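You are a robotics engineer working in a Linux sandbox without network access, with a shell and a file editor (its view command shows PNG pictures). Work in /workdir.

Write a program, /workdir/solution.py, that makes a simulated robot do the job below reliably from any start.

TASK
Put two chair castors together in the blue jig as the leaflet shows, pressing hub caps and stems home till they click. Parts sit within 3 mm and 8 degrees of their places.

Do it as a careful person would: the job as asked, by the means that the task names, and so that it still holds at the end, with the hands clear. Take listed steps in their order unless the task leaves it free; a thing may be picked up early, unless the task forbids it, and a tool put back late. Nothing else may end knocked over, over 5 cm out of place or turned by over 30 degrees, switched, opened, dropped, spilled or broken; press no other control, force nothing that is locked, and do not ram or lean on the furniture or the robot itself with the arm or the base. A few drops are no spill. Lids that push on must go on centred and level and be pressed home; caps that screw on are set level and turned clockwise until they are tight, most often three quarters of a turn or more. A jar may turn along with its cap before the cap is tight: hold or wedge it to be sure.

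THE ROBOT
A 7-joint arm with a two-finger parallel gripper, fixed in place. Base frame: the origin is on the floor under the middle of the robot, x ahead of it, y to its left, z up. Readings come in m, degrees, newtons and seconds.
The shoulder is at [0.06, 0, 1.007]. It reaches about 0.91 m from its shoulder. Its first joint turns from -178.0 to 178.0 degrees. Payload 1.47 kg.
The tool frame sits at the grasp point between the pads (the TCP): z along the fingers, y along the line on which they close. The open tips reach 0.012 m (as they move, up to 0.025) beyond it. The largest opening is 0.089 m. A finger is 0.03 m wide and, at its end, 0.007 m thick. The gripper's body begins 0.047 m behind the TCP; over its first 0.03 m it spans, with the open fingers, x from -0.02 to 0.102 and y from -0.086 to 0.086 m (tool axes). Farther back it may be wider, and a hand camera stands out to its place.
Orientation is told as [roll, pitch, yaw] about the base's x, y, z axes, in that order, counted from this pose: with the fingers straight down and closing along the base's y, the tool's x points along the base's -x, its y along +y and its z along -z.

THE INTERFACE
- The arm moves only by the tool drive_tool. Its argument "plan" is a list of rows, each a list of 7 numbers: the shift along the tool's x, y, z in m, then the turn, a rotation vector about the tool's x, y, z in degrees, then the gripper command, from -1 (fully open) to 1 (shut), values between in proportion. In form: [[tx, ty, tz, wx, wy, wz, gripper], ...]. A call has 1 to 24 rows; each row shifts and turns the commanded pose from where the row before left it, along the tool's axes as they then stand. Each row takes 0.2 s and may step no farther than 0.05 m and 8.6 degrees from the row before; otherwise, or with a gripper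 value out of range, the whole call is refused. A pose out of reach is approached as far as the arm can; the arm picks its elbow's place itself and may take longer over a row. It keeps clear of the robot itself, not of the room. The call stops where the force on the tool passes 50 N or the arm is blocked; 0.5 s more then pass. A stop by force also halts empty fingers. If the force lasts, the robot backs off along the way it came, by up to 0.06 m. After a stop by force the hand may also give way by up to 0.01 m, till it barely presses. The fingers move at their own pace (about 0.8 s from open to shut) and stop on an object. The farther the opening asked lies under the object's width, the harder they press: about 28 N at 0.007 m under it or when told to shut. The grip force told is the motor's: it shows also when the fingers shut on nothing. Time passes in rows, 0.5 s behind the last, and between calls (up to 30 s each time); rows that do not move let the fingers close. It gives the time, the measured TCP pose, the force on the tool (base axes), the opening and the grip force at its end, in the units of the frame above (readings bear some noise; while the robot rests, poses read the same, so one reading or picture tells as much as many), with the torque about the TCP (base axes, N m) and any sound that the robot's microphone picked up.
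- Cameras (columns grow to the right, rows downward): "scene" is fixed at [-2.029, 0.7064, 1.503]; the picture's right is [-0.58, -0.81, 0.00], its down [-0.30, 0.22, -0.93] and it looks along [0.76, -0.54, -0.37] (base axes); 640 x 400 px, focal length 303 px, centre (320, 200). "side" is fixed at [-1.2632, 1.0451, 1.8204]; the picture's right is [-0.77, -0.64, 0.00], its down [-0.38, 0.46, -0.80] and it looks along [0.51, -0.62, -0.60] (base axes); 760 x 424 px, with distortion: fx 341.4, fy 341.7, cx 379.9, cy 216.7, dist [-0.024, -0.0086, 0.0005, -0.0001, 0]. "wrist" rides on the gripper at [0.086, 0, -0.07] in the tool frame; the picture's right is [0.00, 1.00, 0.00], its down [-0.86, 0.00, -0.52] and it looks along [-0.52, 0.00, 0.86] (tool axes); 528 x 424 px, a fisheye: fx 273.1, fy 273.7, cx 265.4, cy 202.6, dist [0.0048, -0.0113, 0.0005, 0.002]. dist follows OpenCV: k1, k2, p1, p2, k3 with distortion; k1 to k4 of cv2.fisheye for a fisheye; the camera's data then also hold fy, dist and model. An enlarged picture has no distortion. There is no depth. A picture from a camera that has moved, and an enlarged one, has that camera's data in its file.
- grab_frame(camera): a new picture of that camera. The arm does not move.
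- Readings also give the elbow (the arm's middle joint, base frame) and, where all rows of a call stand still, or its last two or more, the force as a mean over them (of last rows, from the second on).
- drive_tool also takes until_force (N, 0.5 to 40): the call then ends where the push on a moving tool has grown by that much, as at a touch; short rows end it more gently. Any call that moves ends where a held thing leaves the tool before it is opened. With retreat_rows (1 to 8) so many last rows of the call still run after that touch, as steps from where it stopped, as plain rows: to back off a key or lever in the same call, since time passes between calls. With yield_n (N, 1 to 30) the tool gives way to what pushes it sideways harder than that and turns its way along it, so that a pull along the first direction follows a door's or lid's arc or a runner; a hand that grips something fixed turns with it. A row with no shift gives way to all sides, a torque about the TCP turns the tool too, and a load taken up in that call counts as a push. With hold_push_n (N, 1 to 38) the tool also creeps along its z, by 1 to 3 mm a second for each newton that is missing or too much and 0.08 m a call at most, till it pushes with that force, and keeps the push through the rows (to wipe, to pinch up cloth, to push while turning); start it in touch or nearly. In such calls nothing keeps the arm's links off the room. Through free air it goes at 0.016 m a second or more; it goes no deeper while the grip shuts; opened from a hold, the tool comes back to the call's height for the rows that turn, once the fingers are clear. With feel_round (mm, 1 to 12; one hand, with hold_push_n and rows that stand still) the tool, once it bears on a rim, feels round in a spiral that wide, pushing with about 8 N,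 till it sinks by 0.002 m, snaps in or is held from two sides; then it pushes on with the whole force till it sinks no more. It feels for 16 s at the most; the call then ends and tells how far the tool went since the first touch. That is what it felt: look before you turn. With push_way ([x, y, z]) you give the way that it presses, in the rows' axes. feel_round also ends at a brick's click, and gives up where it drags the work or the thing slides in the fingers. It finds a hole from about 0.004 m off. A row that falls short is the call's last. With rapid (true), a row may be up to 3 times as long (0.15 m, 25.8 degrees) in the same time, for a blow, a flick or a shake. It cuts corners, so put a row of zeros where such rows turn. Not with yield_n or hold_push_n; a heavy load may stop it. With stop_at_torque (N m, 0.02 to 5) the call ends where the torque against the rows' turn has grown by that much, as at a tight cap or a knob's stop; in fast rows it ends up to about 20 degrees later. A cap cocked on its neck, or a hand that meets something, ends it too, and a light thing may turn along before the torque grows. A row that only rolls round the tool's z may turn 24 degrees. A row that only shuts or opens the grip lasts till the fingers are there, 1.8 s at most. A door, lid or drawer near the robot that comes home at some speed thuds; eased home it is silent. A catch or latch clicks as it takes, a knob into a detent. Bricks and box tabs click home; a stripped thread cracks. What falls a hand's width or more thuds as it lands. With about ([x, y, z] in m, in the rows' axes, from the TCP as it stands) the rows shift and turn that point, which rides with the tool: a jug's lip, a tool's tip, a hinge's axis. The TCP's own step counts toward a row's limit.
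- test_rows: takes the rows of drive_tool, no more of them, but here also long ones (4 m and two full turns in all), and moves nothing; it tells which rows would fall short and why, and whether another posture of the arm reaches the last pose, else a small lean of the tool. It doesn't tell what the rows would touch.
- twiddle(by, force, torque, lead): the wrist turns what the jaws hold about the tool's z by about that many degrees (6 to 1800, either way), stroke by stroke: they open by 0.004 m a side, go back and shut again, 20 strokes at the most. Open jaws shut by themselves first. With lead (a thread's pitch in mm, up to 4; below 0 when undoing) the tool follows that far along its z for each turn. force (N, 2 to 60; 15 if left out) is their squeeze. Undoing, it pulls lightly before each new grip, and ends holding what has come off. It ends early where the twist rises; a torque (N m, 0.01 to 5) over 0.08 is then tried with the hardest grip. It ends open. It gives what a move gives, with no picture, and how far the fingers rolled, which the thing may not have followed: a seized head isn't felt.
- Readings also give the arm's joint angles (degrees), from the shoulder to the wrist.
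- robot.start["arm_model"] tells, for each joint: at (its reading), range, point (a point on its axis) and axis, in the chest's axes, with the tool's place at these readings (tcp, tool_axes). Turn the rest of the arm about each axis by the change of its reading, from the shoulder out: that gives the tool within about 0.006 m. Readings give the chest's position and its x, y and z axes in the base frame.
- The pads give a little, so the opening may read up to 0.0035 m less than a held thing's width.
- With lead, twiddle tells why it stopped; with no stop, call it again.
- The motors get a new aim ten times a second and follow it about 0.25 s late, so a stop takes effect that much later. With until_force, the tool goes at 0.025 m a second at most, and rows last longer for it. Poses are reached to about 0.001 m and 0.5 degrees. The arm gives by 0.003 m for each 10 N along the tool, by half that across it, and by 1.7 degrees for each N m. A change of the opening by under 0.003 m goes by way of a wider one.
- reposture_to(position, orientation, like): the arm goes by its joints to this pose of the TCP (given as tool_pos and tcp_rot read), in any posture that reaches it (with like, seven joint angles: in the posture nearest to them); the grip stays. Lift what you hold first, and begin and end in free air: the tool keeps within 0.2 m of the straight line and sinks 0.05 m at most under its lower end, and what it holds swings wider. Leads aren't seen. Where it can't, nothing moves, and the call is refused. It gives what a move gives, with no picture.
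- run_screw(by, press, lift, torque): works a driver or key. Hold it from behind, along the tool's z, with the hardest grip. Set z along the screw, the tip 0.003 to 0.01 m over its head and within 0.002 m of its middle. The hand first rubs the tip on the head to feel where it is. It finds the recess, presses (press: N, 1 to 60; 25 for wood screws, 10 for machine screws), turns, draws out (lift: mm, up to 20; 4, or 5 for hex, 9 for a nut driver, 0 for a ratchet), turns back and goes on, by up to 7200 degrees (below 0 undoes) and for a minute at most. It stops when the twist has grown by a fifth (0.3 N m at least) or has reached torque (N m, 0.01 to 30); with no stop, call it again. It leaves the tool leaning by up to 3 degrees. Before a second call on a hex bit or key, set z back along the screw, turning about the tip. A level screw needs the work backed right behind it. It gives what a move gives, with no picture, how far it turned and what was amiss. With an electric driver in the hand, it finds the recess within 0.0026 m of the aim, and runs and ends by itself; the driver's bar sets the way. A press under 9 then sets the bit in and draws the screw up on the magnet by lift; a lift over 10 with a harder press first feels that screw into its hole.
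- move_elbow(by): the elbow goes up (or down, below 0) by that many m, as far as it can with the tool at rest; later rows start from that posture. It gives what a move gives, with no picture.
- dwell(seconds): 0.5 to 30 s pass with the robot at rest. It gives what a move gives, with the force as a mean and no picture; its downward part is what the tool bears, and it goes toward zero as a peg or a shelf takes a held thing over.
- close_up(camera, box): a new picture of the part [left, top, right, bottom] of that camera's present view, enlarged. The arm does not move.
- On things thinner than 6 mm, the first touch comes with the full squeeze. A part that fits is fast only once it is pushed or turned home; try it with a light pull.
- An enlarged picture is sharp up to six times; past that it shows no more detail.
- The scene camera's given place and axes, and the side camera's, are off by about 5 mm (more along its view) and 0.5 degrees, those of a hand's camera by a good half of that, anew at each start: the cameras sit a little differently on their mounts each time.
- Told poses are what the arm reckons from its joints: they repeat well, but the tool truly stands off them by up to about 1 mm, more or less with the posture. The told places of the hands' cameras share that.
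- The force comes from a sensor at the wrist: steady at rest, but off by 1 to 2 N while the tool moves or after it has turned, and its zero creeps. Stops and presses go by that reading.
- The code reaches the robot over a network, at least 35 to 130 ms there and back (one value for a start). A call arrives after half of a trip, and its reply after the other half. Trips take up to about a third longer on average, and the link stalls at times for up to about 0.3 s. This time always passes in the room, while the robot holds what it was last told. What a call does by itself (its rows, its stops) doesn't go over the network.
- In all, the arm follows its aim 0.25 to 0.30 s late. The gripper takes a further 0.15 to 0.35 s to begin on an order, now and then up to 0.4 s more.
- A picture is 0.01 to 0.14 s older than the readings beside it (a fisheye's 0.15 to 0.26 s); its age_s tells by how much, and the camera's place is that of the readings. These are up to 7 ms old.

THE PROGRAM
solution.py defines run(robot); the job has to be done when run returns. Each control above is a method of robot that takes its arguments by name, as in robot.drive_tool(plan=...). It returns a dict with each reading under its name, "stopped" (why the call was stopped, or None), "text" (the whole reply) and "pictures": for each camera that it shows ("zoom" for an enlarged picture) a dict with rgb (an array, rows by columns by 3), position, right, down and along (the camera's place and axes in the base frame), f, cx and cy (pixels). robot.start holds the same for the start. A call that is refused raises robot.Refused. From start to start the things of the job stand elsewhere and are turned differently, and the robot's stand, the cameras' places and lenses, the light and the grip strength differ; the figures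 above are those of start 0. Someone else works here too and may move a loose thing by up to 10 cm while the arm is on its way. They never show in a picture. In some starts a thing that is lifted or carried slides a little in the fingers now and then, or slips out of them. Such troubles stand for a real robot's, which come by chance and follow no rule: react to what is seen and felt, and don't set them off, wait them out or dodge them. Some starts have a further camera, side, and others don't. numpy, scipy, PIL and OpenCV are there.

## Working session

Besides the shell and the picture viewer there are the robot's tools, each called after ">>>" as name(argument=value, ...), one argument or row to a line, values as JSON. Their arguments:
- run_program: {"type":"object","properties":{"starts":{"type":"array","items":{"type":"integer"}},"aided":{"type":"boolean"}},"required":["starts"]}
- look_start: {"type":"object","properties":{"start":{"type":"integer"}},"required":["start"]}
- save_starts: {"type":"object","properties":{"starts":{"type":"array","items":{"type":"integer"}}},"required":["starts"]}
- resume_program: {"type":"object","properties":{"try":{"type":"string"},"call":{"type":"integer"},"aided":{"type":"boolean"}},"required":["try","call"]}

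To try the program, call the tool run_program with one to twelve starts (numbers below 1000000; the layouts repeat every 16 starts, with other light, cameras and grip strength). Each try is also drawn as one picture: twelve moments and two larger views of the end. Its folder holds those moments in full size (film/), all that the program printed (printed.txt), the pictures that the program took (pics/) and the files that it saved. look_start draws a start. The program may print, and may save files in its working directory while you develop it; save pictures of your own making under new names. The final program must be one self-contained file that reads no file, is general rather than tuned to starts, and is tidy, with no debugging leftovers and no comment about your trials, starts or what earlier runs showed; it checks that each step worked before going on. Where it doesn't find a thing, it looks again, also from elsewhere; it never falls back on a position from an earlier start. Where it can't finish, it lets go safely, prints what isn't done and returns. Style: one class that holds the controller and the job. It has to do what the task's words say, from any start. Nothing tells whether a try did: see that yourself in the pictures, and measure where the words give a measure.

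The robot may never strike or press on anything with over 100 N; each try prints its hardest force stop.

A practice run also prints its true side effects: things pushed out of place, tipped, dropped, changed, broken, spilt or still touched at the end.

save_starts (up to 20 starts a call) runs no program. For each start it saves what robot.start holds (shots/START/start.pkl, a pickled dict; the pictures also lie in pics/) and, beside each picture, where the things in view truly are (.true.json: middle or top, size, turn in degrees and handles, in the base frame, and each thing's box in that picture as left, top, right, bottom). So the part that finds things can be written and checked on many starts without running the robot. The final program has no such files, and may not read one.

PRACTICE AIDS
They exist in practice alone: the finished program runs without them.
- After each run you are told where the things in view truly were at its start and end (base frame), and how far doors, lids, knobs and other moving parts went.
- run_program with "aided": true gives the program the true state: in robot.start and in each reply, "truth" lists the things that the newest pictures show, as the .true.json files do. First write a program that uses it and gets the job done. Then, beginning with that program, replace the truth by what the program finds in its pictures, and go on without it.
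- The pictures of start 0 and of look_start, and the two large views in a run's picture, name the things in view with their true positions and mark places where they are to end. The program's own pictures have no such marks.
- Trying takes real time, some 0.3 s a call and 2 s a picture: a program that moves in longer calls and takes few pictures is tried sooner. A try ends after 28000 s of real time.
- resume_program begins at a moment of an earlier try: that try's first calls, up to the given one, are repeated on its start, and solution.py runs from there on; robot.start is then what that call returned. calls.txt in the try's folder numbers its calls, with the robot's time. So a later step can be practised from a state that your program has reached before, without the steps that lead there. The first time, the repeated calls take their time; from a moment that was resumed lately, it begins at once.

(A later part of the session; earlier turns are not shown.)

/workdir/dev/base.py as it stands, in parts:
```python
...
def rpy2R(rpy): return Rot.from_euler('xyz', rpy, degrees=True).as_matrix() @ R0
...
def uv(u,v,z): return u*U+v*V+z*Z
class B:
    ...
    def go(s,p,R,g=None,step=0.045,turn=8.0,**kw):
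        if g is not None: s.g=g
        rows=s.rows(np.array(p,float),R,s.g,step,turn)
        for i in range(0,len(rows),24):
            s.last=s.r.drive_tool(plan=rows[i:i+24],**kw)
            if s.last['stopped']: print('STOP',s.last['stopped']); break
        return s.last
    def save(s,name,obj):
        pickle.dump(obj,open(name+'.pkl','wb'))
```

>>> run_program(
  starts=[0],
  aided=true,
)

```text
start 0: the program ran to its end; ended at 4 s after 9 calls; force stops 0; side effects: none; picture: runs/002_start0/film.png
truly, at the start (base frame, m): castor axle middle [0.088, 0.564, 0.759], turned -103.0 degrees; grey castor wheel middle [0.159, 0.616, 0.739], turned -40.0 degrees; grey castor wheel middle [0.089, 0.655, 0.739], turned 135.0 degrees; castor body middle [0.222, 0.703, 0.757], turned -45.0 degrees; brake disc middle [0.245, 0.488, 0.752], turned -42.0 degrees; castor axle middle [0.276, 0.37, 0.759], turned -28.0 degrees; grey castor wheel middle [0.478, 0.316, 0.739], turned 136.0 degrees; grey castor wheel middle [0.546, 0.277, 0.739], turned 48.0 degrees; castor body middle [0.539, 0.435, 0.757], turned -42.0 degrees; brake disc middle [0.337, 0.405, 0.752], turned -42.0 degrees; hub cap middle [0.314, 0.744, 0.736], turned -144.0 degrees; castor stem middle [0.224, 0.529, 0.758], turned -42.0 degrees; hub cap middle [0.346, 0.532, 0.736], turned 38.0 degrees; castor stem middle [0.38, 0.388, 0.758], turned -42.0 degrees; castor parts board middle [0.302, 0.458, 0.743], turned -42.0 degrees
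truly, at the end (base frame, m): castor axle middle [0.088, 0.564, 0.759], turned -103.0 degrees; grey castor wheel middle [0.159, 0.616, 0.739], turned -40.0 degrees; grey castor wheel middle [0.089, 0.655, 0.739], turned 135.0 degrees; castor body middle [0.222, 0.703, 0.757], turned -45.0 degrees; brake disc middle [0.245, 0.488, 0.752], turned -42.0 degrees; grey castor wheel middle [0.478, 0.316, 0.739], turned 136.0 degrees; grey castor wheel middle [0.546, 0.277, 0.739], turned 48.0 degrees; castor body middle [0.539, 0.435, 0.757], turned -42.0 degrees; brake disc middle [0.337, 0.405, 0.752], turned -42.0 degrees; hub cap middle [0.314, 0.744, 0.736], turned -144.0 degrees; castor stem middle [0.224, 0.529, 0.758], turned -42.0 degrees; hub cap middle [0.346, 0.532, 0.736], turned 38.0 degrees; castor stem middle [0.38, 0.388, 0.758], turned -42.0 degrees; castor parts board middle [0.302, 0.458, 0.743], turned -42.0 degrees; leaflet middle [0.496, 0.795, 0.863], turned -45.0 degrees; body rest middle [0.542, 0.439, 0.745], turned -42.0 degrees

grasp_force: 0.1
joint angles: [70.1, 26.0, -12.6, 77.5, 5.6, 77.1, -168.0]
elbow: [0.1299, 0.16, 1.2481]
joints allow a turn about the tool's z of: [360.0, -10.0]
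chest position: [-0.0003, -0.0, 1.007]
chest axes: [[1.0, 0.0, 0.0001], [0.0, 1.0, 0.0], [-0.0001, 0.0, 1.0]]
dict_keys(['stopped', 'text', 't', 'tool_pos', 'tcp_rot', 'wrist_force', 'torque', 'finger_gap', 'grasp_force', 'joint angles', 'elbow', "joints allow a turn about the tool's z of", 'chest position', 'chest axes', 'truth', 'pictures']) dict_keys([])
taken
dict_keys(['stopped', 'text', 'taken', 'truth', 'pictures'])
t: 3.8
tool_pos: [0.3969, 0.5639, 1.0195]
tcp_rot: [-0.1, -24.7, 44.8]
wrist_force: [1.3, 0.7, 0.3]
torque: [-0.15, 0.19, 0.02]
finger_gap: 0.0887
grasp_force: 0.0
joint angles: [73.3, 18.6, -14.4, 93.8, -3.0, 44.4, -162.6]
elbow: [0.1133, 0.132, 1.268]
joints allow a turn about the tool's z of: [360.0, -10.0]
chest position: [-0.0003, -0.0, 1.007]
chest axes: [[1.0, 0.0, 0.0], [0.0, 1.0, 0.0], [0.0, 0.0, 1.0]]
1.55 times; it has an f, cx and cy of its own
{'position': array([0.32  , 0.489 , 1.0473]), 'right': array([-0.7055,  0.7087, -0.002 ]), 'down': array([0.396 , 0.3966, 0.8282]), 'along': array([ 0.5878,  0.5836, -0.5604]), 'f': 422.8, 'cx': 264.7, 'cy': 373.4, 'age_s': 0.196, 'rgb': (528, 528, 3)}
2.27 times; it has an f, cx and cy of its own
{'position': array([0.3199, 0.489 , 1.0473]), 'right': array([-0.7055,  0.7087, -0.0018]), 'down': array([0.3961, 0.3965, 0.8282]), 'along': array([ 0.5877,  0.5837, -0.5604]), 'f': 620.4, 'cx': 515.6, 'cy': 569.4, 'age_s': 0.189, 'rgb': (528, 528, 3)}
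2.28 times; it has an f, cx and cy of its own
{'position': array([0.3198, 0.489 , 1.0472]), 'right': array([-0.7055,  0.7087, -0.0018]), 'down': array([0.3962, 0.3965, 0.8281]), 'along': array([ 0.5877,  0.5836, -0.5605]), 'f': 622.1, 'cx': 14.1, 'cy': 569.8, 'age_s': 0.192, 'rgb': (528, 528, 3)}
2.64 times; it has an f, cx and cy of its own
{'position': array([0.3197, 0.4891, 1.0472]), 'right': array([-0.7053,  0.7089, -0.0018]), 'down': array([0.3963, 0.3964, 0.8281]), 'along': array([ 0.5878,  0.5835, -0.5605]), 'f': 720.5, 'cx': 515.4, 'cy': 239.6, 'age_s': 0.186, 'rgb': (528, 528, 3)}
2.64 times; it has an f, cx and cy of its own
{'position': array([0.3192, 0.4896, 1.0475]), 'right': array([-0.7053,  0.7089, -0.0018]), 'down': array([0.3963, 0.3963, 0.8282]), 'along': array([ 0.588 ,  0.5834, -0.5604]), 'f': 722.3, 'cx': 14.3, 'cy': 239.6, 'age_s': 0.189, 'rgb': (528, 528, 3)}
```

```bash
cd /workdir; ls -R runs/002_start0; cat runs/002_start0/calls.txt; head -30 runs/002_start0/printed.txt; python3 -c "
from PIL import Image
import glob,numpy as np
f=sorted(glob.glob('runs/002_start0/pics/*.png'));print(f)
ims=[Image.open(x).rotate(180) for x in f if 'zoom' in x]
W=Image.new('RGB',(528*3,528*2))
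for i,m in enumerate(ims): W.paste(m,(528*(i%3),528*(i//3)))
W.paste(Image.open([x for x in f if 'wrist' in x][-1]).rotate(180),(528*2,528))
W.save('/tmp/a.png')
"
```

```text
runs/002_start0:
calls.txt
film
film.png
pics
printed.txt
solution.py

runs/002_start0/film:
00_0s.png
01_0s.png
02_0s.png
03_0s.png
04_0s.png
05_0s.png
06_4s.png
07_4s.png
08_4s.png
09_4s.png
10_4s.png
11_4s.png

runs/002_start0/pics:
000_scene.json
000_scene.png
000_side.json
000_side.png
000_wrist.json
000_wrist.png
002_wrist.json
002_wrist.png
004_wrist.json
004_wrist.png
005_zoom.json
005_zoom.png
006_zoom.json
006_zoom.png
007_zoom.json
007_zoom.png
008_zoom.json
008_zoom.png
009_zoom.json
009_zoom.png
1 2.2 s drive_tool
2 2.3 s grab_frame
3 3.8 s drive_tool
4 3.9 s grab_frame
5 3.9 s close_up
6 4.0 s close_up
7 4.1 s close_up
8 4.1 s close_up
9 4.2 s close_up
t: 2.2
tool_pos: [0.3536, 0.5246, 1.0]
tcp_rot: [0.0, 0.0, 45.5]
wrist_force: [0.5, 1.7, 0.4]
torque: [-0.26, 0.1, -0.01]
finger_gap: 0.0887
grasp_force: 0.1
joint angles: [70.1, 26.0, -12.6, 77.5, 5.6, 77.1, -168.0]
elbow: [0.1299, 0.16, 1.2481]
joints allow a turn about the tool's z of: [360.0, -10.0]
chest position: [-0.0003, -0.0, 1.007]
chest axes: [[1.0, 0.0, 0.0001], [0.0, 1.0, 0.0], [-0.0001, 0.0, 1.0]]
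dict_keys(['stopped', 'text', 't', 'tool_pos', 'tcp_rot', 'wrist_force', 'torque', 'finger_gap', 'grasp_force', 'joint angles', 'elbow', "joints allow a turn about the tool's z of", 'chest position', 'chest axes', 'truth', 'pictures']) dict_keys([])
taken
dict_keys(['stopped', 'text', 'taken', 'truth', 'pictures'])
t: 3.8
tool_pos: [0.3969, 0.5639, 1.0195]
tcp_rot: [-0.1, -24.7, 44.8]
wrist_force: [1.3, 0.7, 0.3]
torque: [-0.15, 0.19, 0.02]
finger_gap: 0.0887
grasp_force: 0.0
joint angles: [73.3, 18.6, -14.4, 93.8, -3.0, 44.4, -162.6]
elbow: [0.1133, 0.132, 1.268]
joints allow a turn about the tool's z of: [360.0, -10.0]
chest position: [-0.0003, -0.0, 1.007]
chest axes: [[1.0, 0.0, 0.0], [0.0, 1.0, 0.0], [0.0, 0.0, 1.0]]
1.55 times; it has an f, cx and cy of its own
{'position': array([0.32  , 0.489 , 1.0473]), 'right': array([-0.7055,  0.7087, -0.002 ]), 'down': array([0.396 , 0.3966, 0.8282]), 'along': array([ 0.5878,  0.5836, -0.5604]), 'f': 422.8, 'cx': 264.7, 'cy': 373.4, 'age_s': 0.196, 'rgb': (528, 528, 3)}
2.27 times; it has an f, cx and cy of its own
['runs/002_start0/pics/000_scene.png', 'runs/002_start0/pics/000_side.png', 'runs/002_start0/pics/000_wrist.png', 'runs/002_start0/pics/002_wrist.png', 'runs/002_start0/pics/004_wrist.png', 'runs/002_start0/pics/005_zoom.png', 'runs/002_start0/pics/006_zoom.png', 'runs/002_start0/pics/007_zoom.png', 'runs/002_start0/pics/008_zoom.png', 'runs/002_start0/pics/009_zoom.png']
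```

View /tmp/a.png

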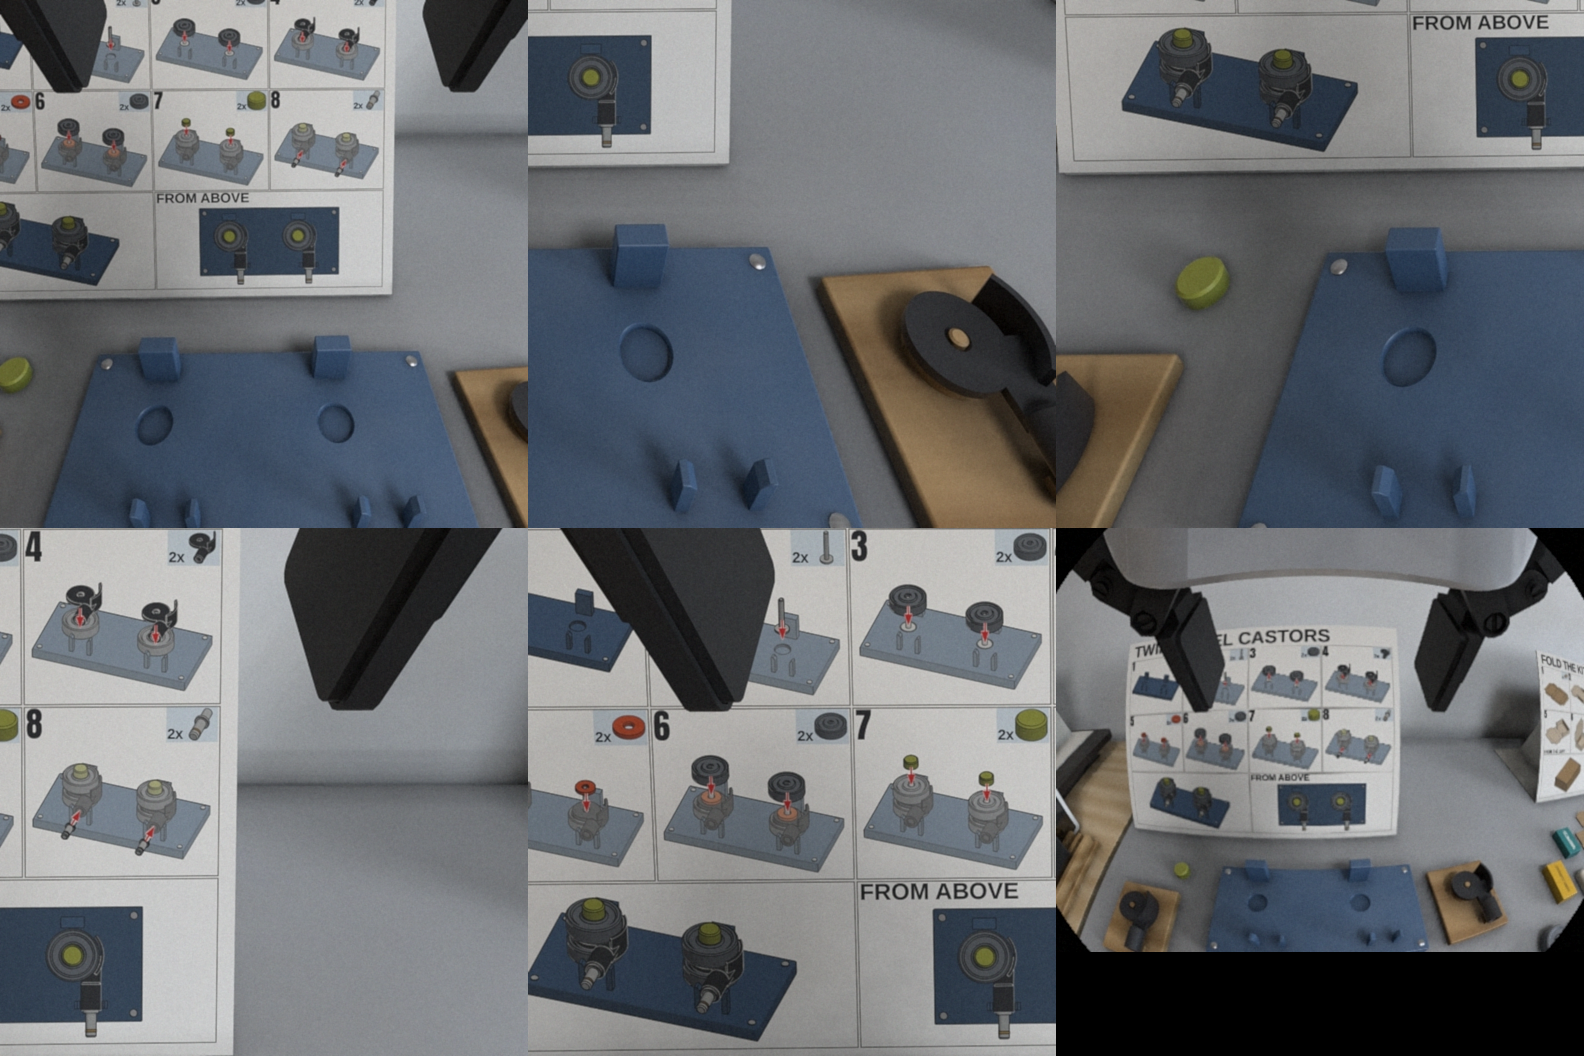

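View /workdir/runs/002_start0/film.png

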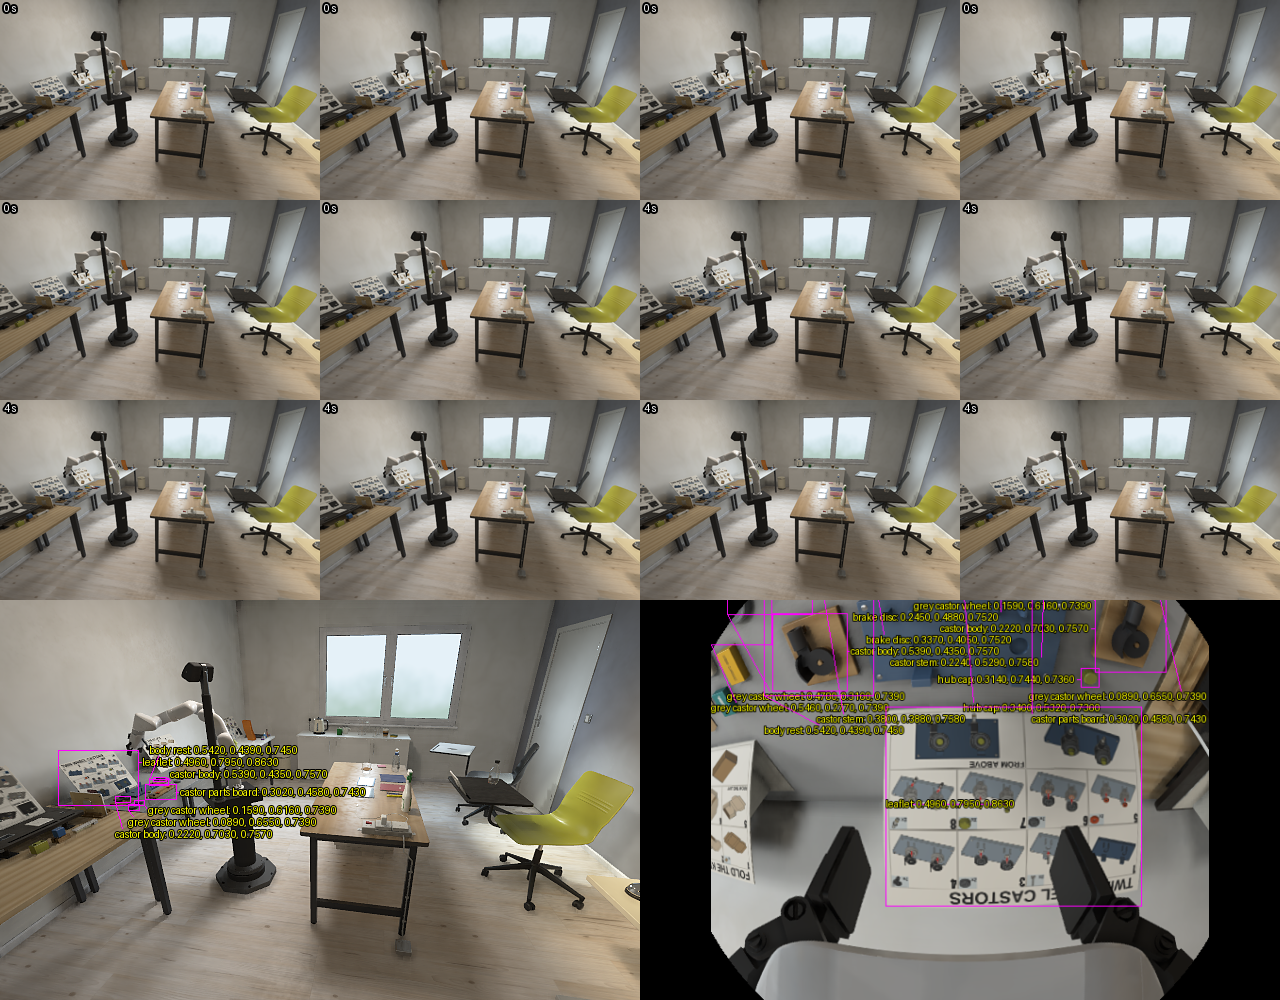

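```bash
cd /workdir; cat >> dev/base.py <<'E'
CAM_T=np.array([0.086,0,-0.07])
def fish_project(pic,P):
    d=np.asarray(P)-pic['position']
    x,y,z=d@pic['right'],d@pic['down'],d@pic['along']
    r=np.hypot(x,y); th=np.arctan2(r,z); k=pic['dist']
    td=th*(1+k[0]*th**2+k[1]*th**4+k[2]*th**6+k[3]*th**8)
    return np.stack([pic['cx']+pic['f']*td*x/r,pic['cy']+pic['fy']*td*y/r],-1)
def cam_of(b):
    R=b.R; w=b.r.start['pictures']['wrist']
    return dict(w,position=b.p+R@CAM_T,right=R@[0,1,0],down=R@[-0.856,0,-0.517],along=R@[-0.517,0,0.856])
def zoom_at(b,P,half):
    c=cam_of(b); uv_=fish_project(c,P); h=max(44,273*half/np.linalg.norm(P-c['position']))
    box=[max(0,uv_[0]-h),max(0,uv_[1]-h),min(528,uv_[0]+h),min(424,uv_[1]+h)]
    return b.r.close_up(camera='wrist',box=[int(x) for x in box])
def aim(b,P,dist,yaw,elev):
    """camera axis through P, at dist, looking in the direction yaw with elev below horizontal"""
    R=rpy2R([0,-(58.9-elev),0]); R=Rot.from_euler('z',yaw,degrees=True).as_matrix()@R
    al=R@[-0.517,0,0.856]
    return np.asarray(P)-al*dist-R@CAM_T,R
E
cat > dev/e2.py <<'E'
def run(robot):
    b=B(robot)
    T={}
    def still(): b.last=robot.dwell(seconds=0.6)
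    b.go(uv(-0.2,0.62,1.0),rpy2R([0,0,45]))
    L=np.array([0.496,0.795,0.863])
    p,R=aim(b,L,0.27,45,40)
    b.go(p,R); still()
    print(b.last['text'])
    robot.grab_frame(camera='wrist')
    up=(V*0.5+Z*0.866)
    for dv in (0.06,-0.01):
        for du in (-0.12,-0.04,0.04,0.12):
            zoom_at(b,L+U*du+up*dv,0.045)
    for du in (-0.08,0.08):
        zoom_at(b,L+U*du+up*-0.09,0.07)
    print(b.last['truth'])
    def look(P,half,dist,yaw,elev):
        p,R=aim(b,P,dist,yaw,elev)
        b.go(np.r_[b.p[:2],max(b.p[2],0.9)],b.R)
        b.go(np.r_[p[:2],max(p[2],0.9)],R)
        b.go(p,R); still()
        print(P,b.p,b.last['tcp_rot'])
        zoom_at(b,np.array(P),half)
    look([0.539,0.435,0.757],0.05,0.2,30,90)
    look([0.539,0.435,0.757],0.05,0.2,30,35)
    look([0.539,0.435,0.757],0.05,0.2,-45,35)
    look([0.539,0.435,0.757],0.05,0.2,-135,55)
    look([0.38,0.388,0.758],0.035,0.2,-45,35)
    look([0.38,0.388,0.758],0.035,0.2,30,35)
    look([0.38,0.388,0.758],0.035,0.2,30,90)
    look([0.337,0.405,0.752],0.03,0.2,30,30)
    look([0.276,0.37,0.759],0.035,0.2,30,30)
    look([0.159,0.616,0.739],0.035,0.2,30,35)
    look([0.346,0.532,0.736],0.02,0.2,-45,35)
    look(uv(-0.115,0.69,0.75),0.12,0.25,45,90)
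    look(uv(-0.115,0.69,0.75),0.12,0.25,45,35)
    look(uv(-0.175,0.69,0.75),0.07,0.22,-45,35)
E
cat dev/base.py dev/e2.py > solution.py
cat > dev/sheet.py <<'E'
import sys,glob
from PIL import Image,ImageDraw
def sheet(files,out,cols=3,rot=True,size=528):
    rows=(len(files)+cols-1)//cols
    W=Image.new('RGB',(size*cols,size*rows))
    for i,f in enumerate(files):
        m=Image.open(f).convert('RGB')
        if rot: m=m.rotate(180)
        s=size/max(m.size); m=m.resize((int(m.width*s),int(m.height*s)),Image.LANCZOS)
        ImageDraw.Draw(m).text((4,4),f.split('/')[-1],fill=(255,0,0))
        W.paste(m,(size*(i%cols),size*(i//cols)))
    W.save(out)
if __name__=='__main__':
    d=sys.argv[1]; pat=sys.argv[2]; a,b=int(sys.argv[3]),int(sys.argv[4])
    cols=int(sys.argv[5]) if len(sys.argv)>5 else 3
    size=int(sys.argv[6]) if len(sys.argv)>6 else 528
    out=sys.argv[7] if len(sys.argv)>7 else '/tmp/a.png'
    f=sorted(glob.glob(f'{d}/pics/*{pat}.png'),key=lambda x:int(x.split('/')[-1].split('_')[0]))
    print(len(f)); sheet(f[a:b],out,cols,size=size)
E
```

```text
(no output)
```

>>> run_program(
  starts=[0],
  aided=true,
)

```text
start 0: the program ran to its end; ended at 87 s after 84 calls; force stops 0; side effects: none; picture: runs/003_start0/film.png
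truly, at the start (base frame, m): castor axle middle [0.088, 0.564, 0.759], turned -103.0 degrees; grey castor wheel middle [0.159, 0.616, 0.739], turned -40.0 degrees; grey castor wheel middle [0.089, 0.655, 0.739], turned 135.0 degrees; castor body middle [0.222, 0.703, 0.757], turned -45.0 degrees; brake disc middle [0.245, 0.488, 0.752], turned -42.0 degrees; castor axle middle [0.276, 0.37, 0.759], turned -28.0 degrees; grey castor wheel middle [0.478, 0.316, 0.739], turned 136.0 degrees; grey castor wheel middle [0.546, 0.277, 0.739], turned 48.0 degrees; castor body middle [0.539, 0.435, 0.757], turned -42.0 degrees; brake disc middle [0.337, 0.405, 0.752], turned -42.0 degrees; hub cap middle [0.314, 0.744, 0.736], turned -144.0 degrees; castor stem middle [0.224, 0.529, 0.758], turned -42.0 degrees; hub cap middle [0.346, 0.532, 0.736], turned 38.0 degrees; castor stem middle [0.38, 0.388, 0.758], turned -42.0 degrees; castor parts board middle [0.302, 0.458, 0.743], turned -42.0 degrees
truly, at the end (base frame, m): castor axle middle [0.088, 0.564, 0.759], turned -103.0 degrees; grey castor wheel middle [0.159, 0.616, 0.739], turned -40.0 degrees; grey castor wheel middle [0.089, 0.655, 0.739], turned 135.0 degrees; castor body middle [0.222, 0.703, 0.757], turned -45.0 degrees; brake disc middle [0.245, 0.488, 0.752], turned -42.0 degrees; castor axle middle [0.276, 0.37, 0.759], turned -28.0 degrees; grey castor wheel middle [0.478, 0.316, 0.739], turned 136.0 degrees; grey castor wheel middle [0.546, 0.277, 0.739], turned 48.0 degrees; castor body middle [0.539, 0.435, 0.757], turned -42.0 degrees; brake disc middle [0.337, 0.405, 0.752], turned -42.0 degrees; hub cap middle [0.314, 0.744, 0.736], turned -144.0 degrees; castor stem middle [0.224, 0.529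, 0.758], turned -42.0 degrees; hub cap middle [0.346, 0.532, 0.736], turned 38.0 degrees; castor stem middle [0.38, 0.388, 0.758], turned -42.0 degrees; body rest middle [0.225, 0.707, 0.745], turned -45.0 degrees; castor parts board middle [0.302, 0.458, 0.743], turned -42.0 degrees
name': 'castor axle', 'centre': [0.276, 0.37, 0.759], 'size': [0.022, 0.022, 0.058], 'yaw': -28.0, 'tilt': 0, 'foot_top_z': [0.73, 0.788]}, {'name': 'grey castor wheel', 'centre': [0.478, 0.316, 0.739], 'size': [0.055, 0.055, 0.018], 'yaw': 136.0, 'tilt': 0, 'foot_top_z': [0.73, 0.748]}, {'name': 'grey castor wheel', 'centre': [0.546, 0.277, 0.739], 'size': [0.055, 0.055, 0.018], 'yaw': 48.0, 'tilt': 0, 'foot_top_z': [0.73, 0.748]}, {'name': 'castor body', 'centre': [0.539, 0.435, 0.757], 'size': [0.053, 0.027, 0.079], 'yaw': -42.0, 'tilt': 90, 'foot_top_z': [0.744, 0.771]}, {'name': 'brake disc', 'centre': [0.337, 0.405, 0.752], 'size': [0.03, 0.03, 0.005], 'yaw': -42.0, 'tilt': 0, 'foot_top_z': [0.75, 0.755]}, {'name': 'hub cap', 'centre': [0.314, 0.744, 0.736], 'size': [0.022, 0.022, 0.012], 'yaw': -144.0, 'tilt': 0, 'foot_top_z': [0.73, 0.742]}, {'name': 'castor stem', 'centre': [0.224, 0.529, 0.758], 'size': [0.016, 0.016, 0.046], 'yaw': -42.0, 'tilt': 90, 'foot_top_z': [0.75, 0.766]}, {'name': 'hub cap', 'centre': [0.346, 0.532, 0.736], 'size': [0.022, 0.022, 0.012], 'yaw': 38.0, 'tilt': 0, 'foot_top_z': [0.73, 0.742]}, {'name': 'castor stem', 'centre': [0.38, 0.388, 0.758], 'size': [0.016, 0.016, 0.046], 'yaw': -42.0, 'tilt': 90, 'foot_top_z': [0.75, 0.766]}, {'name': 'leaflet', 'centre': [0.496, 0.795, 0.863], 'size': [0.42, 0.193, 0.265], 'yaw': -45.0, 'tilt': 0, 'foot_top_z': [0.73, 0.995]}, {'name': 'body rest', 'centre': [0.225, 0.707, 0.745], 'size': [0.09, 0.106, 0.03], 'yaw':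 -45.0, 'tilt': 0, 'foot_top_z': [0.73, 0.76]}]
[0.539, 0.435, 0.757] [0.3957 0.6274 0.9787] [0.6, -5.3, 42.9]
[0.539, 0.435, 0.757] [0.4903 0.4069 0.8427] [0.2, -23.7, 29.9]
[0.539, 0.435, 0.757] [0.4979 0.4753 0.8416] [0.1, -24.1, -44.6]
[0.539, 0.435, 0.757] [0.556  0.4526 0.8575] [0.0, -4.2, -135.1]
[0.38, 0.388, 0.758] [0.3393 0.4283 0.8435] [-0.4, -23.8, -44.5]
[0.38, 0.388, 0.758] [0.3299 0.3593 0.8431] [-0.2, -24.0, 30.2]
[0.38, 0.388, 0.758] [0.413  0.4061 0.8541] [0.3, 31.2, 30.0]
[0.337, 0.405, 0.752] [0.2816 0.3733 0.832 ] [0.1, -28.8, 30.0]
[0.276, 0.37, 0.759] [0.2199 0.338  0.8392] [0.1, -28.8, 30.0]
[0.159, 0.616, 0.739] [0.1098 0.5873 0.8254] [0.1, -23.8, 29.8]
[0.346, 0.532, 0.736] [0.3074 0.5717 0.8215] [-0.1, -24.0, -44.9]
[0.4065864  0.56922096 0.75      ] [0.3669 0.5817 0.8989] [-11.5, 2.3, -2.2]
[0.4065864  0.56922096 0.75      ] [0.3374 0.4999 0.8643] [0.0, -23.9, 45.4]
[0.36415999 0.61164737 0.75      ] [0.3161 0.6381 0.8987] [0.2, -24.0, -32.4]
```

```bash
cd /workdir; python3 dev/sheet.py runs/003_start0 zoom 0 10 4 450 /tmp/a.png;python3 dev/sheet.py runs/003_start0 zoom 10 19 3 528 /tmp/b.png; python3 dev/sheet.py runs/003_start0 zoom 19 29 3 528 /tmp/c.png; grep -i stop runs/003_start0/printed.txt
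```

```text
24
24
24
```

View /tmp/a.png

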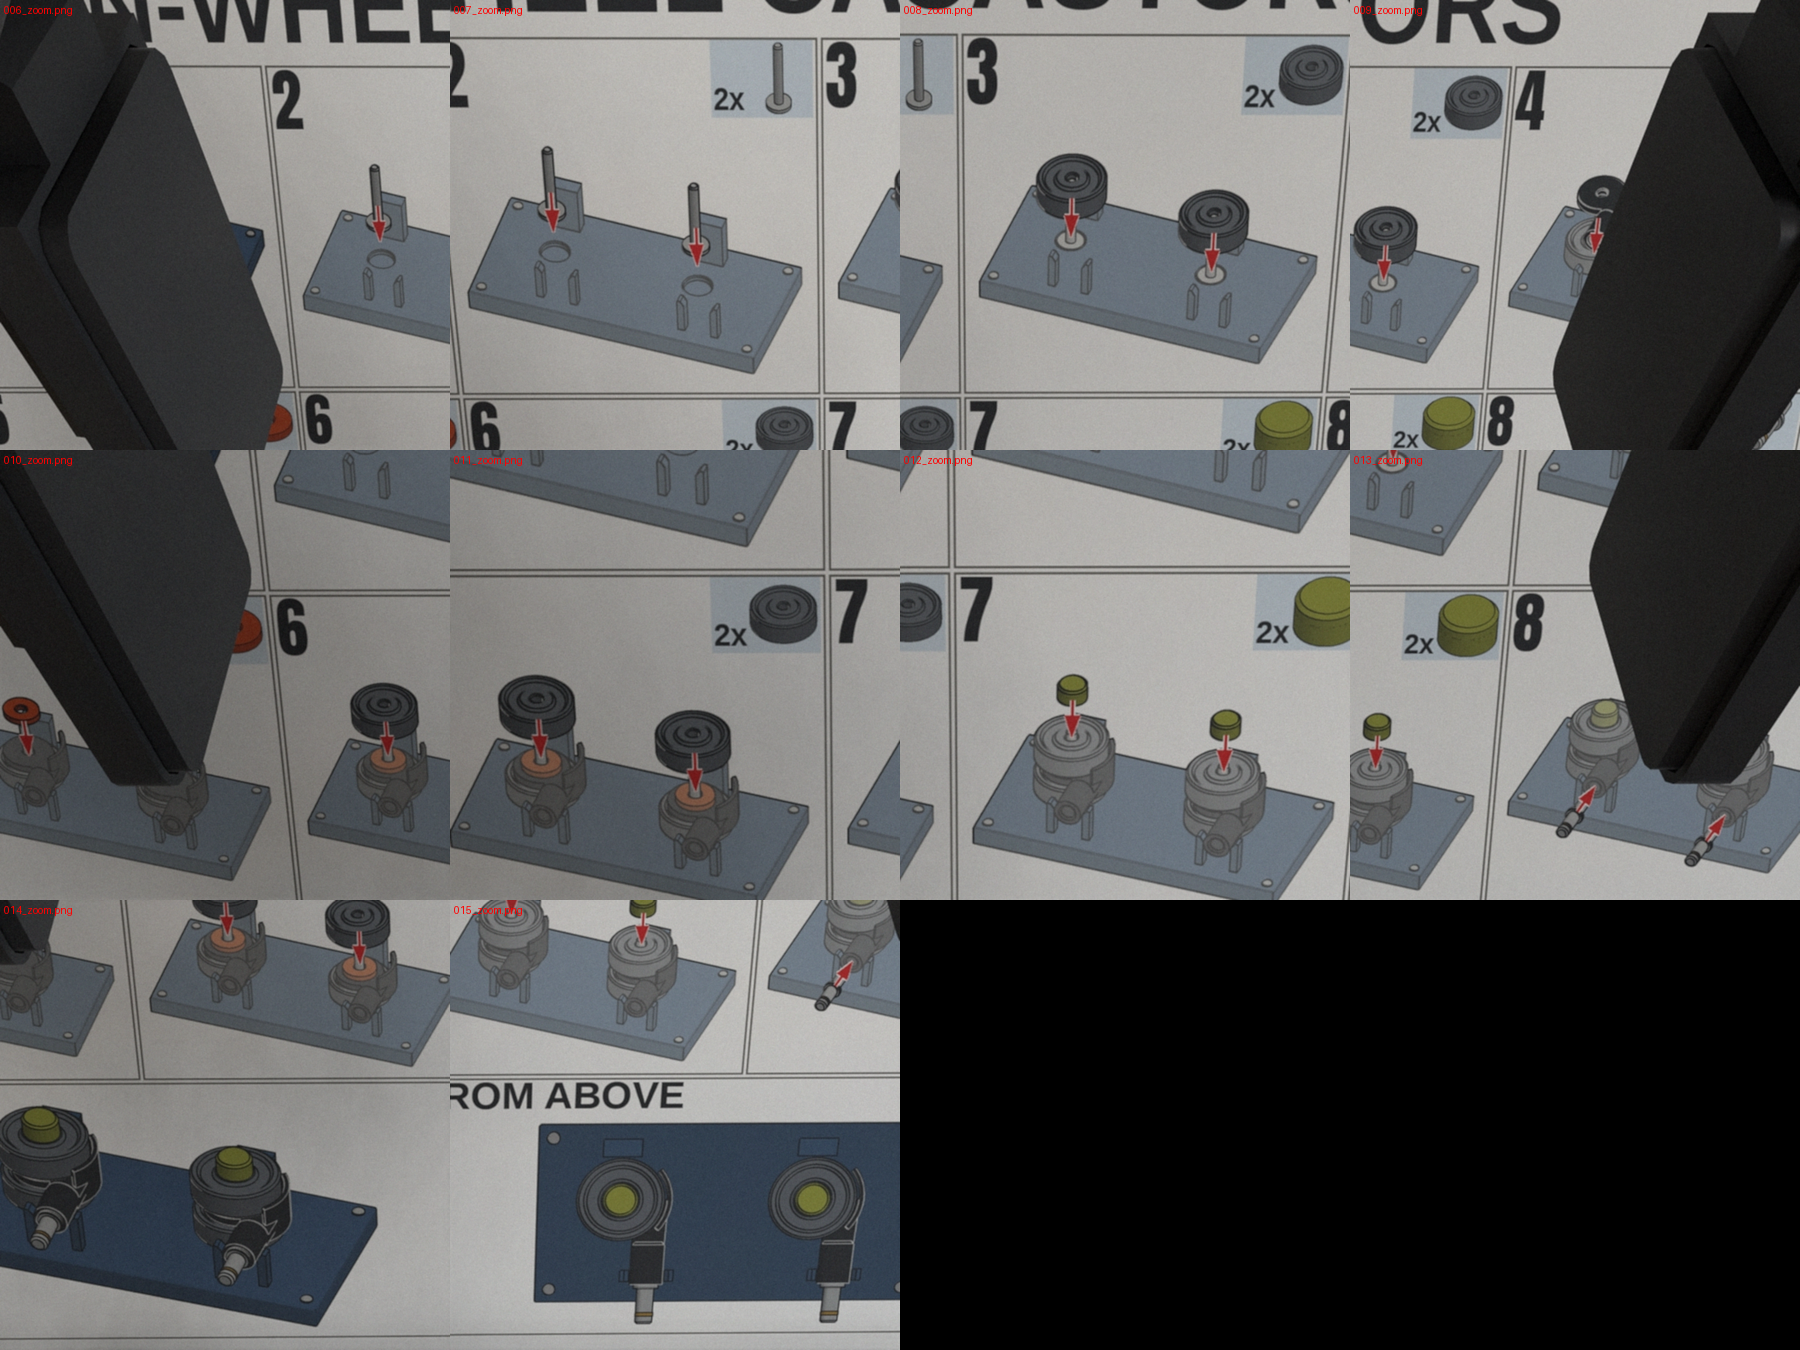

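View /tmp/b.png

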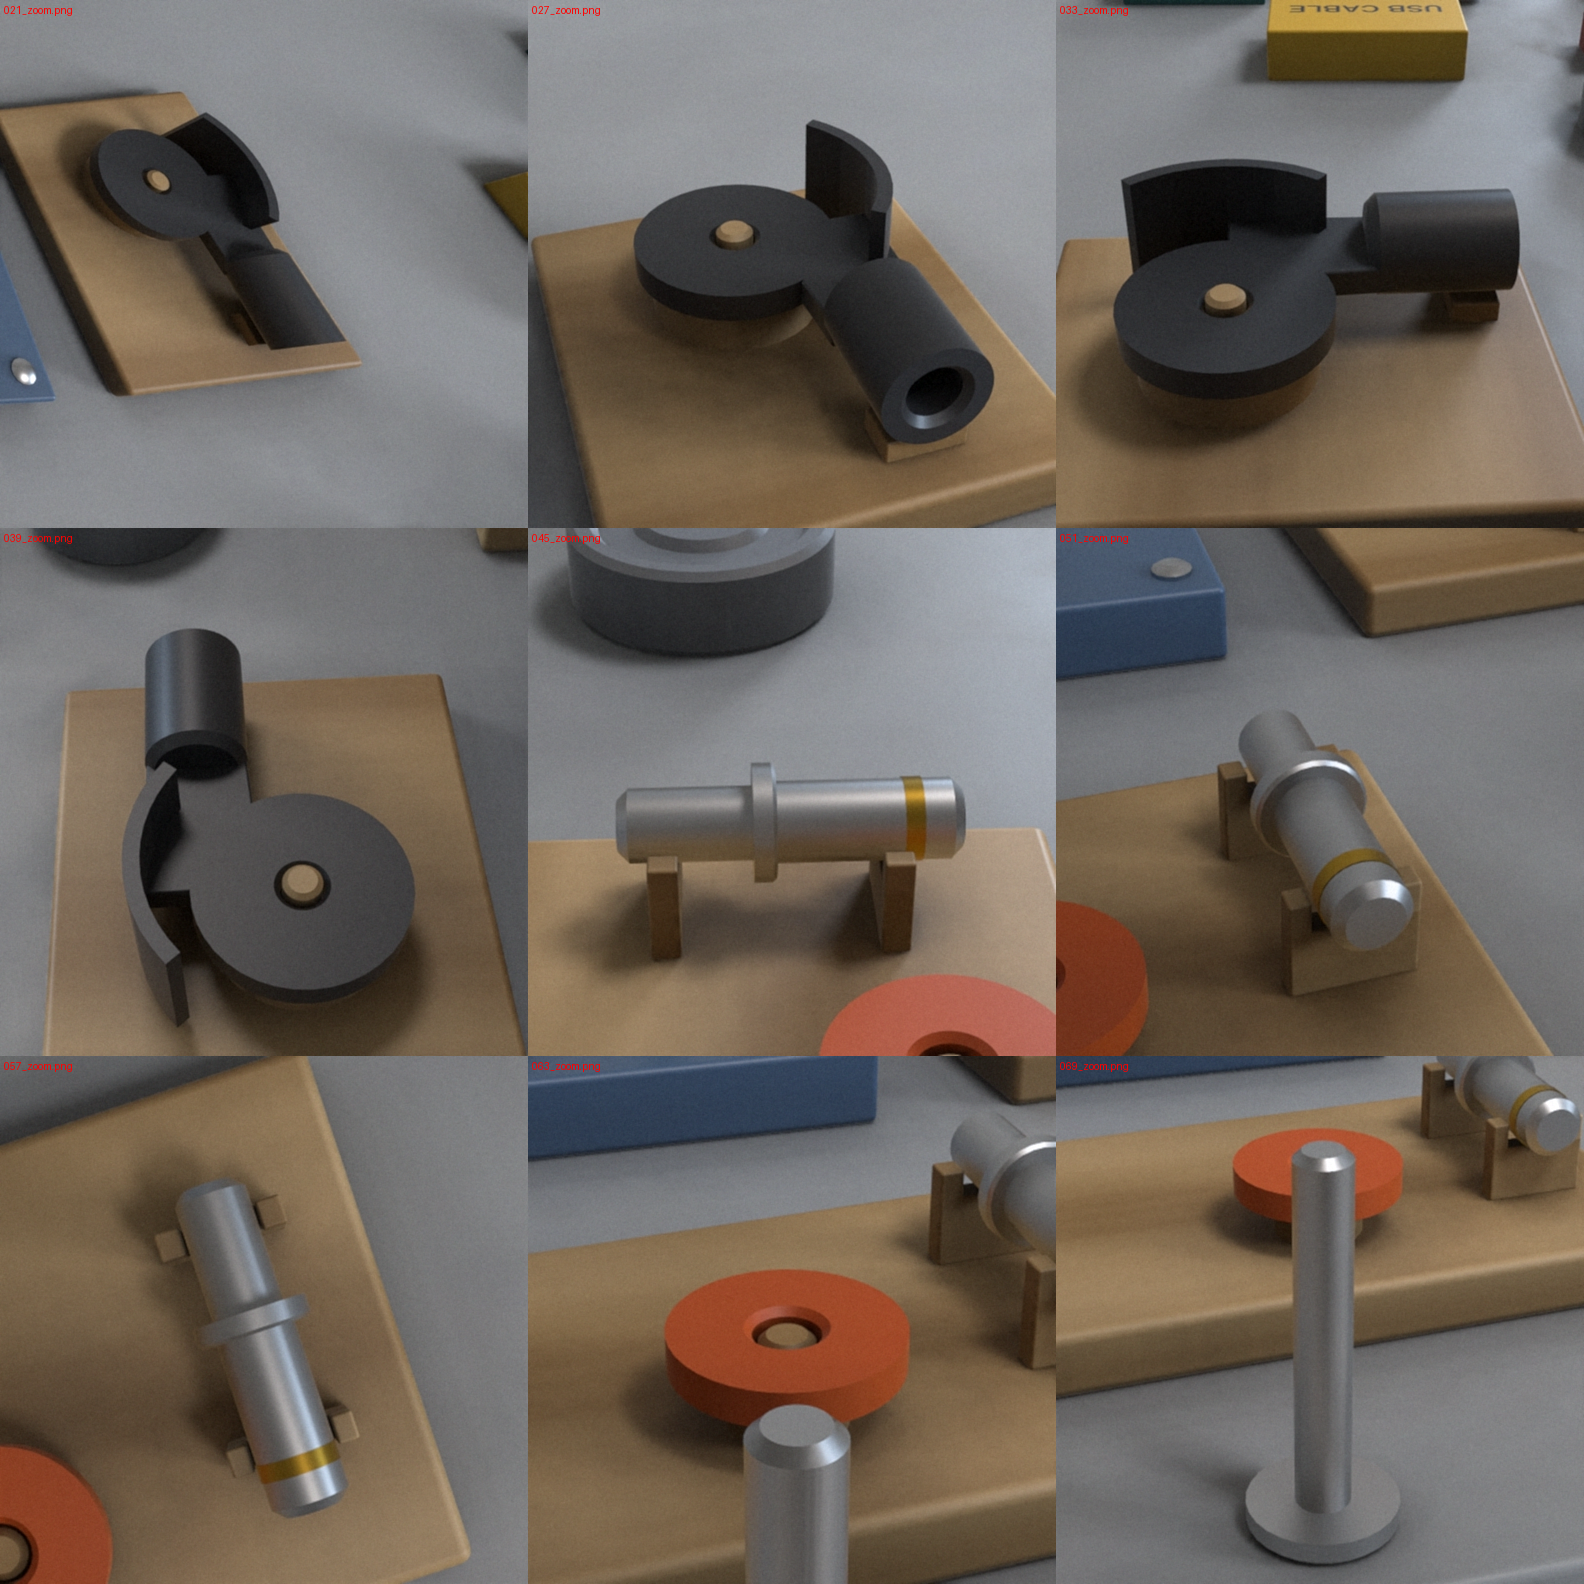

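View /tmp/c.png

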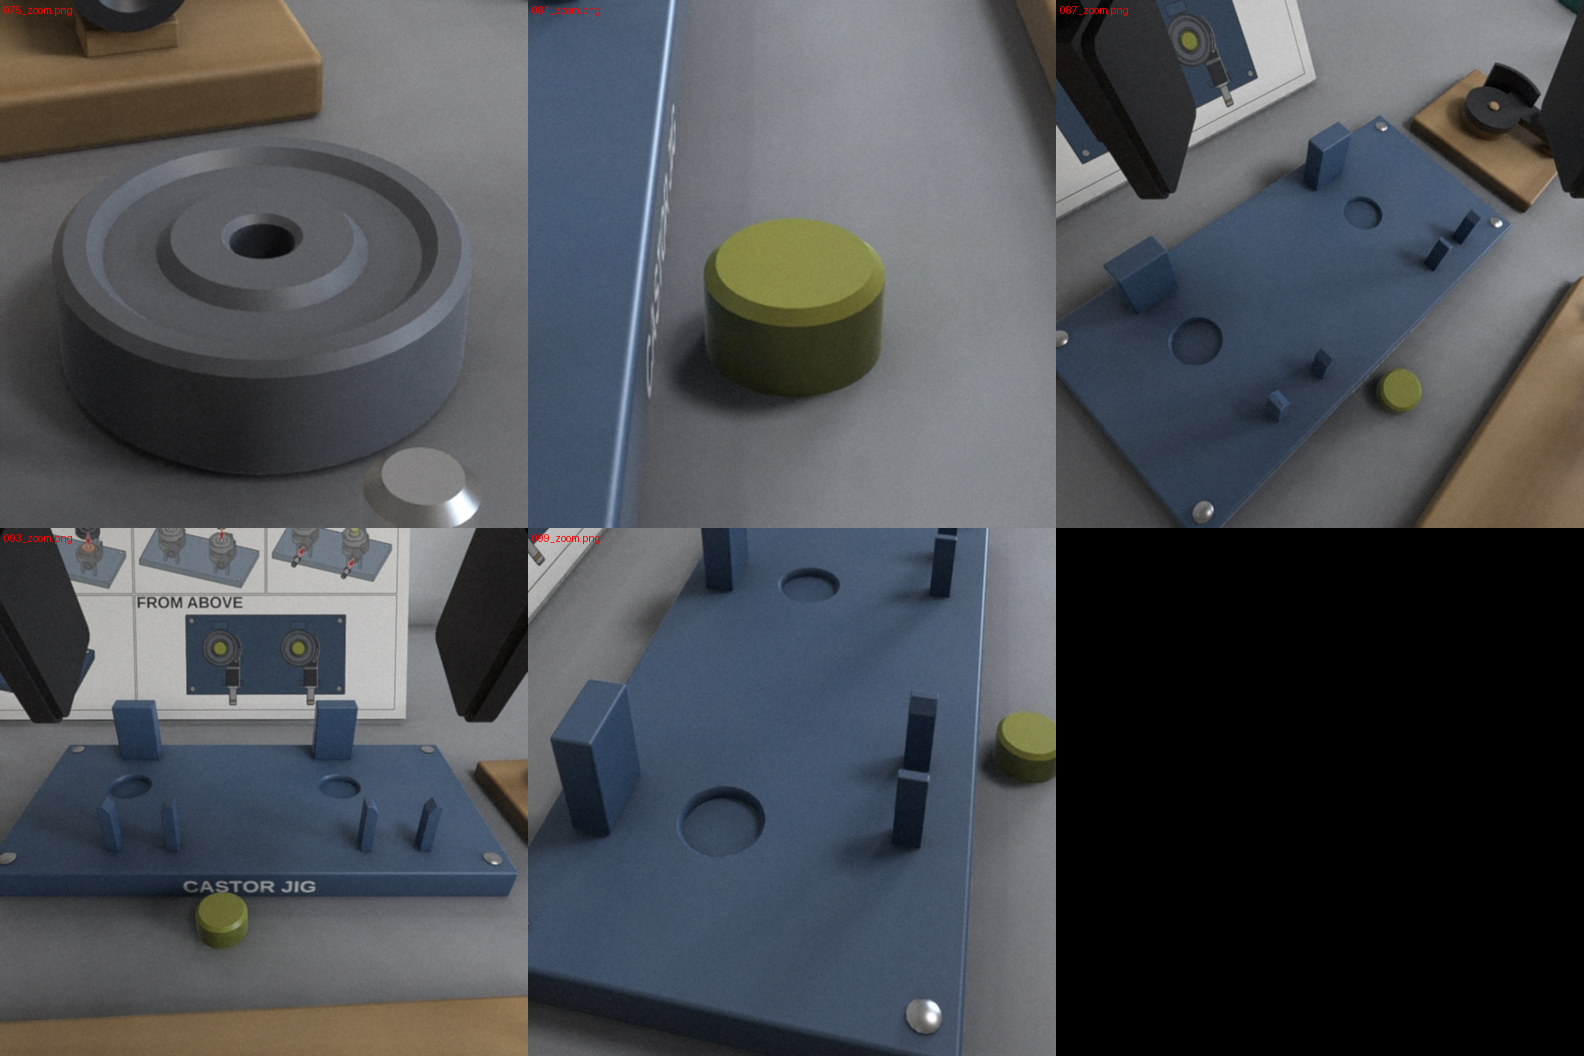

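>>> save_starts(
  starts=[16,17,18,19,20,21,22,23,24,25,26,27,28,29,30,31,39,40,43,46],
)

```text
shots/16: start.pkl, pics/000_scene.true.json, pics/000_wrist.true.json, pics/000_side.true.json
shots/17: start.pkl, pics/000_scene.true.json, pics/000_wrist.true.json, pics/000_side.true.json
shots/18: start.pkl, pics/000_scene.true.json, pics/000_wrist.true.json, pics/000_side.true.json
shots/19: start.pkl, pics/000_scene.true.json, pics/000_wrist.true.json, pics/000_side.true.json
shots/20: start.pkl, pics/000_scene.true.json, pics/000_wrist.true.json, pics/000_side.true.json
shots/21: start.pkl, pics/000_scene.true.json, pics/000_wrist.true.json, pics/000_side.true.json
shots/22: start.pkl, pics/000_scene.true.json, pics/000_wrist.true.json, pics/000_side.true.json
shots/23: start.pkl, pics/000_scene.true.json, pics/000_wrist.true.json, pics/000_side.true.json
shots/24: start.pkl, pics/000_scene.true.json, pics/000_wrist.true.json, pics/000_side.true.json
shots/25: start.pkl, pics/000_scene.true.json, pics/000_wrist.true.json, pics/000_side.true.json
shots/26: start.pkl, pics/000_scene.true.json, pics/000_wrist.true.json, pics/000_side.true.json
shots/27: start.pkl, pics/000_scene.true.json, pics/000_wrist.true.json, pics/000_side.true.json
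shots/28: start.pkl, pics/000_scene.true.json, pics/000_wrist.true.json, pics/000_side.true.json
shots/29: start.pkl, pics/000_scene.true.json, pics/000_wrist.true.json, pics/000_side.true.json
shots/30: start.pkl, pics/000_scene.true.json, pics/000_wrist.true.json, pics/000_side.true.json
shots/31: start.pkl, pics/000_scene.true.json, pics/000_wrist.true.json, pics/000_side.true.json
shots/39: start.pkl, pics/000_scene.true.json, pics/000_wrist.true.json, pics/000_side.true.json
shots/40: start.pkl, pics/000_scene.true.json, pics/000_wrist.true.json, pics/000_side.true.json
shots/43: start.pkl, pics/000_scene.true.json, pics/000_wrist.true.json, pics/000_side.true.json
shots/46: start.pkl, pics/000_scene.true.json, pics/000_wrist.true.json, pics/000_side.true.json
```

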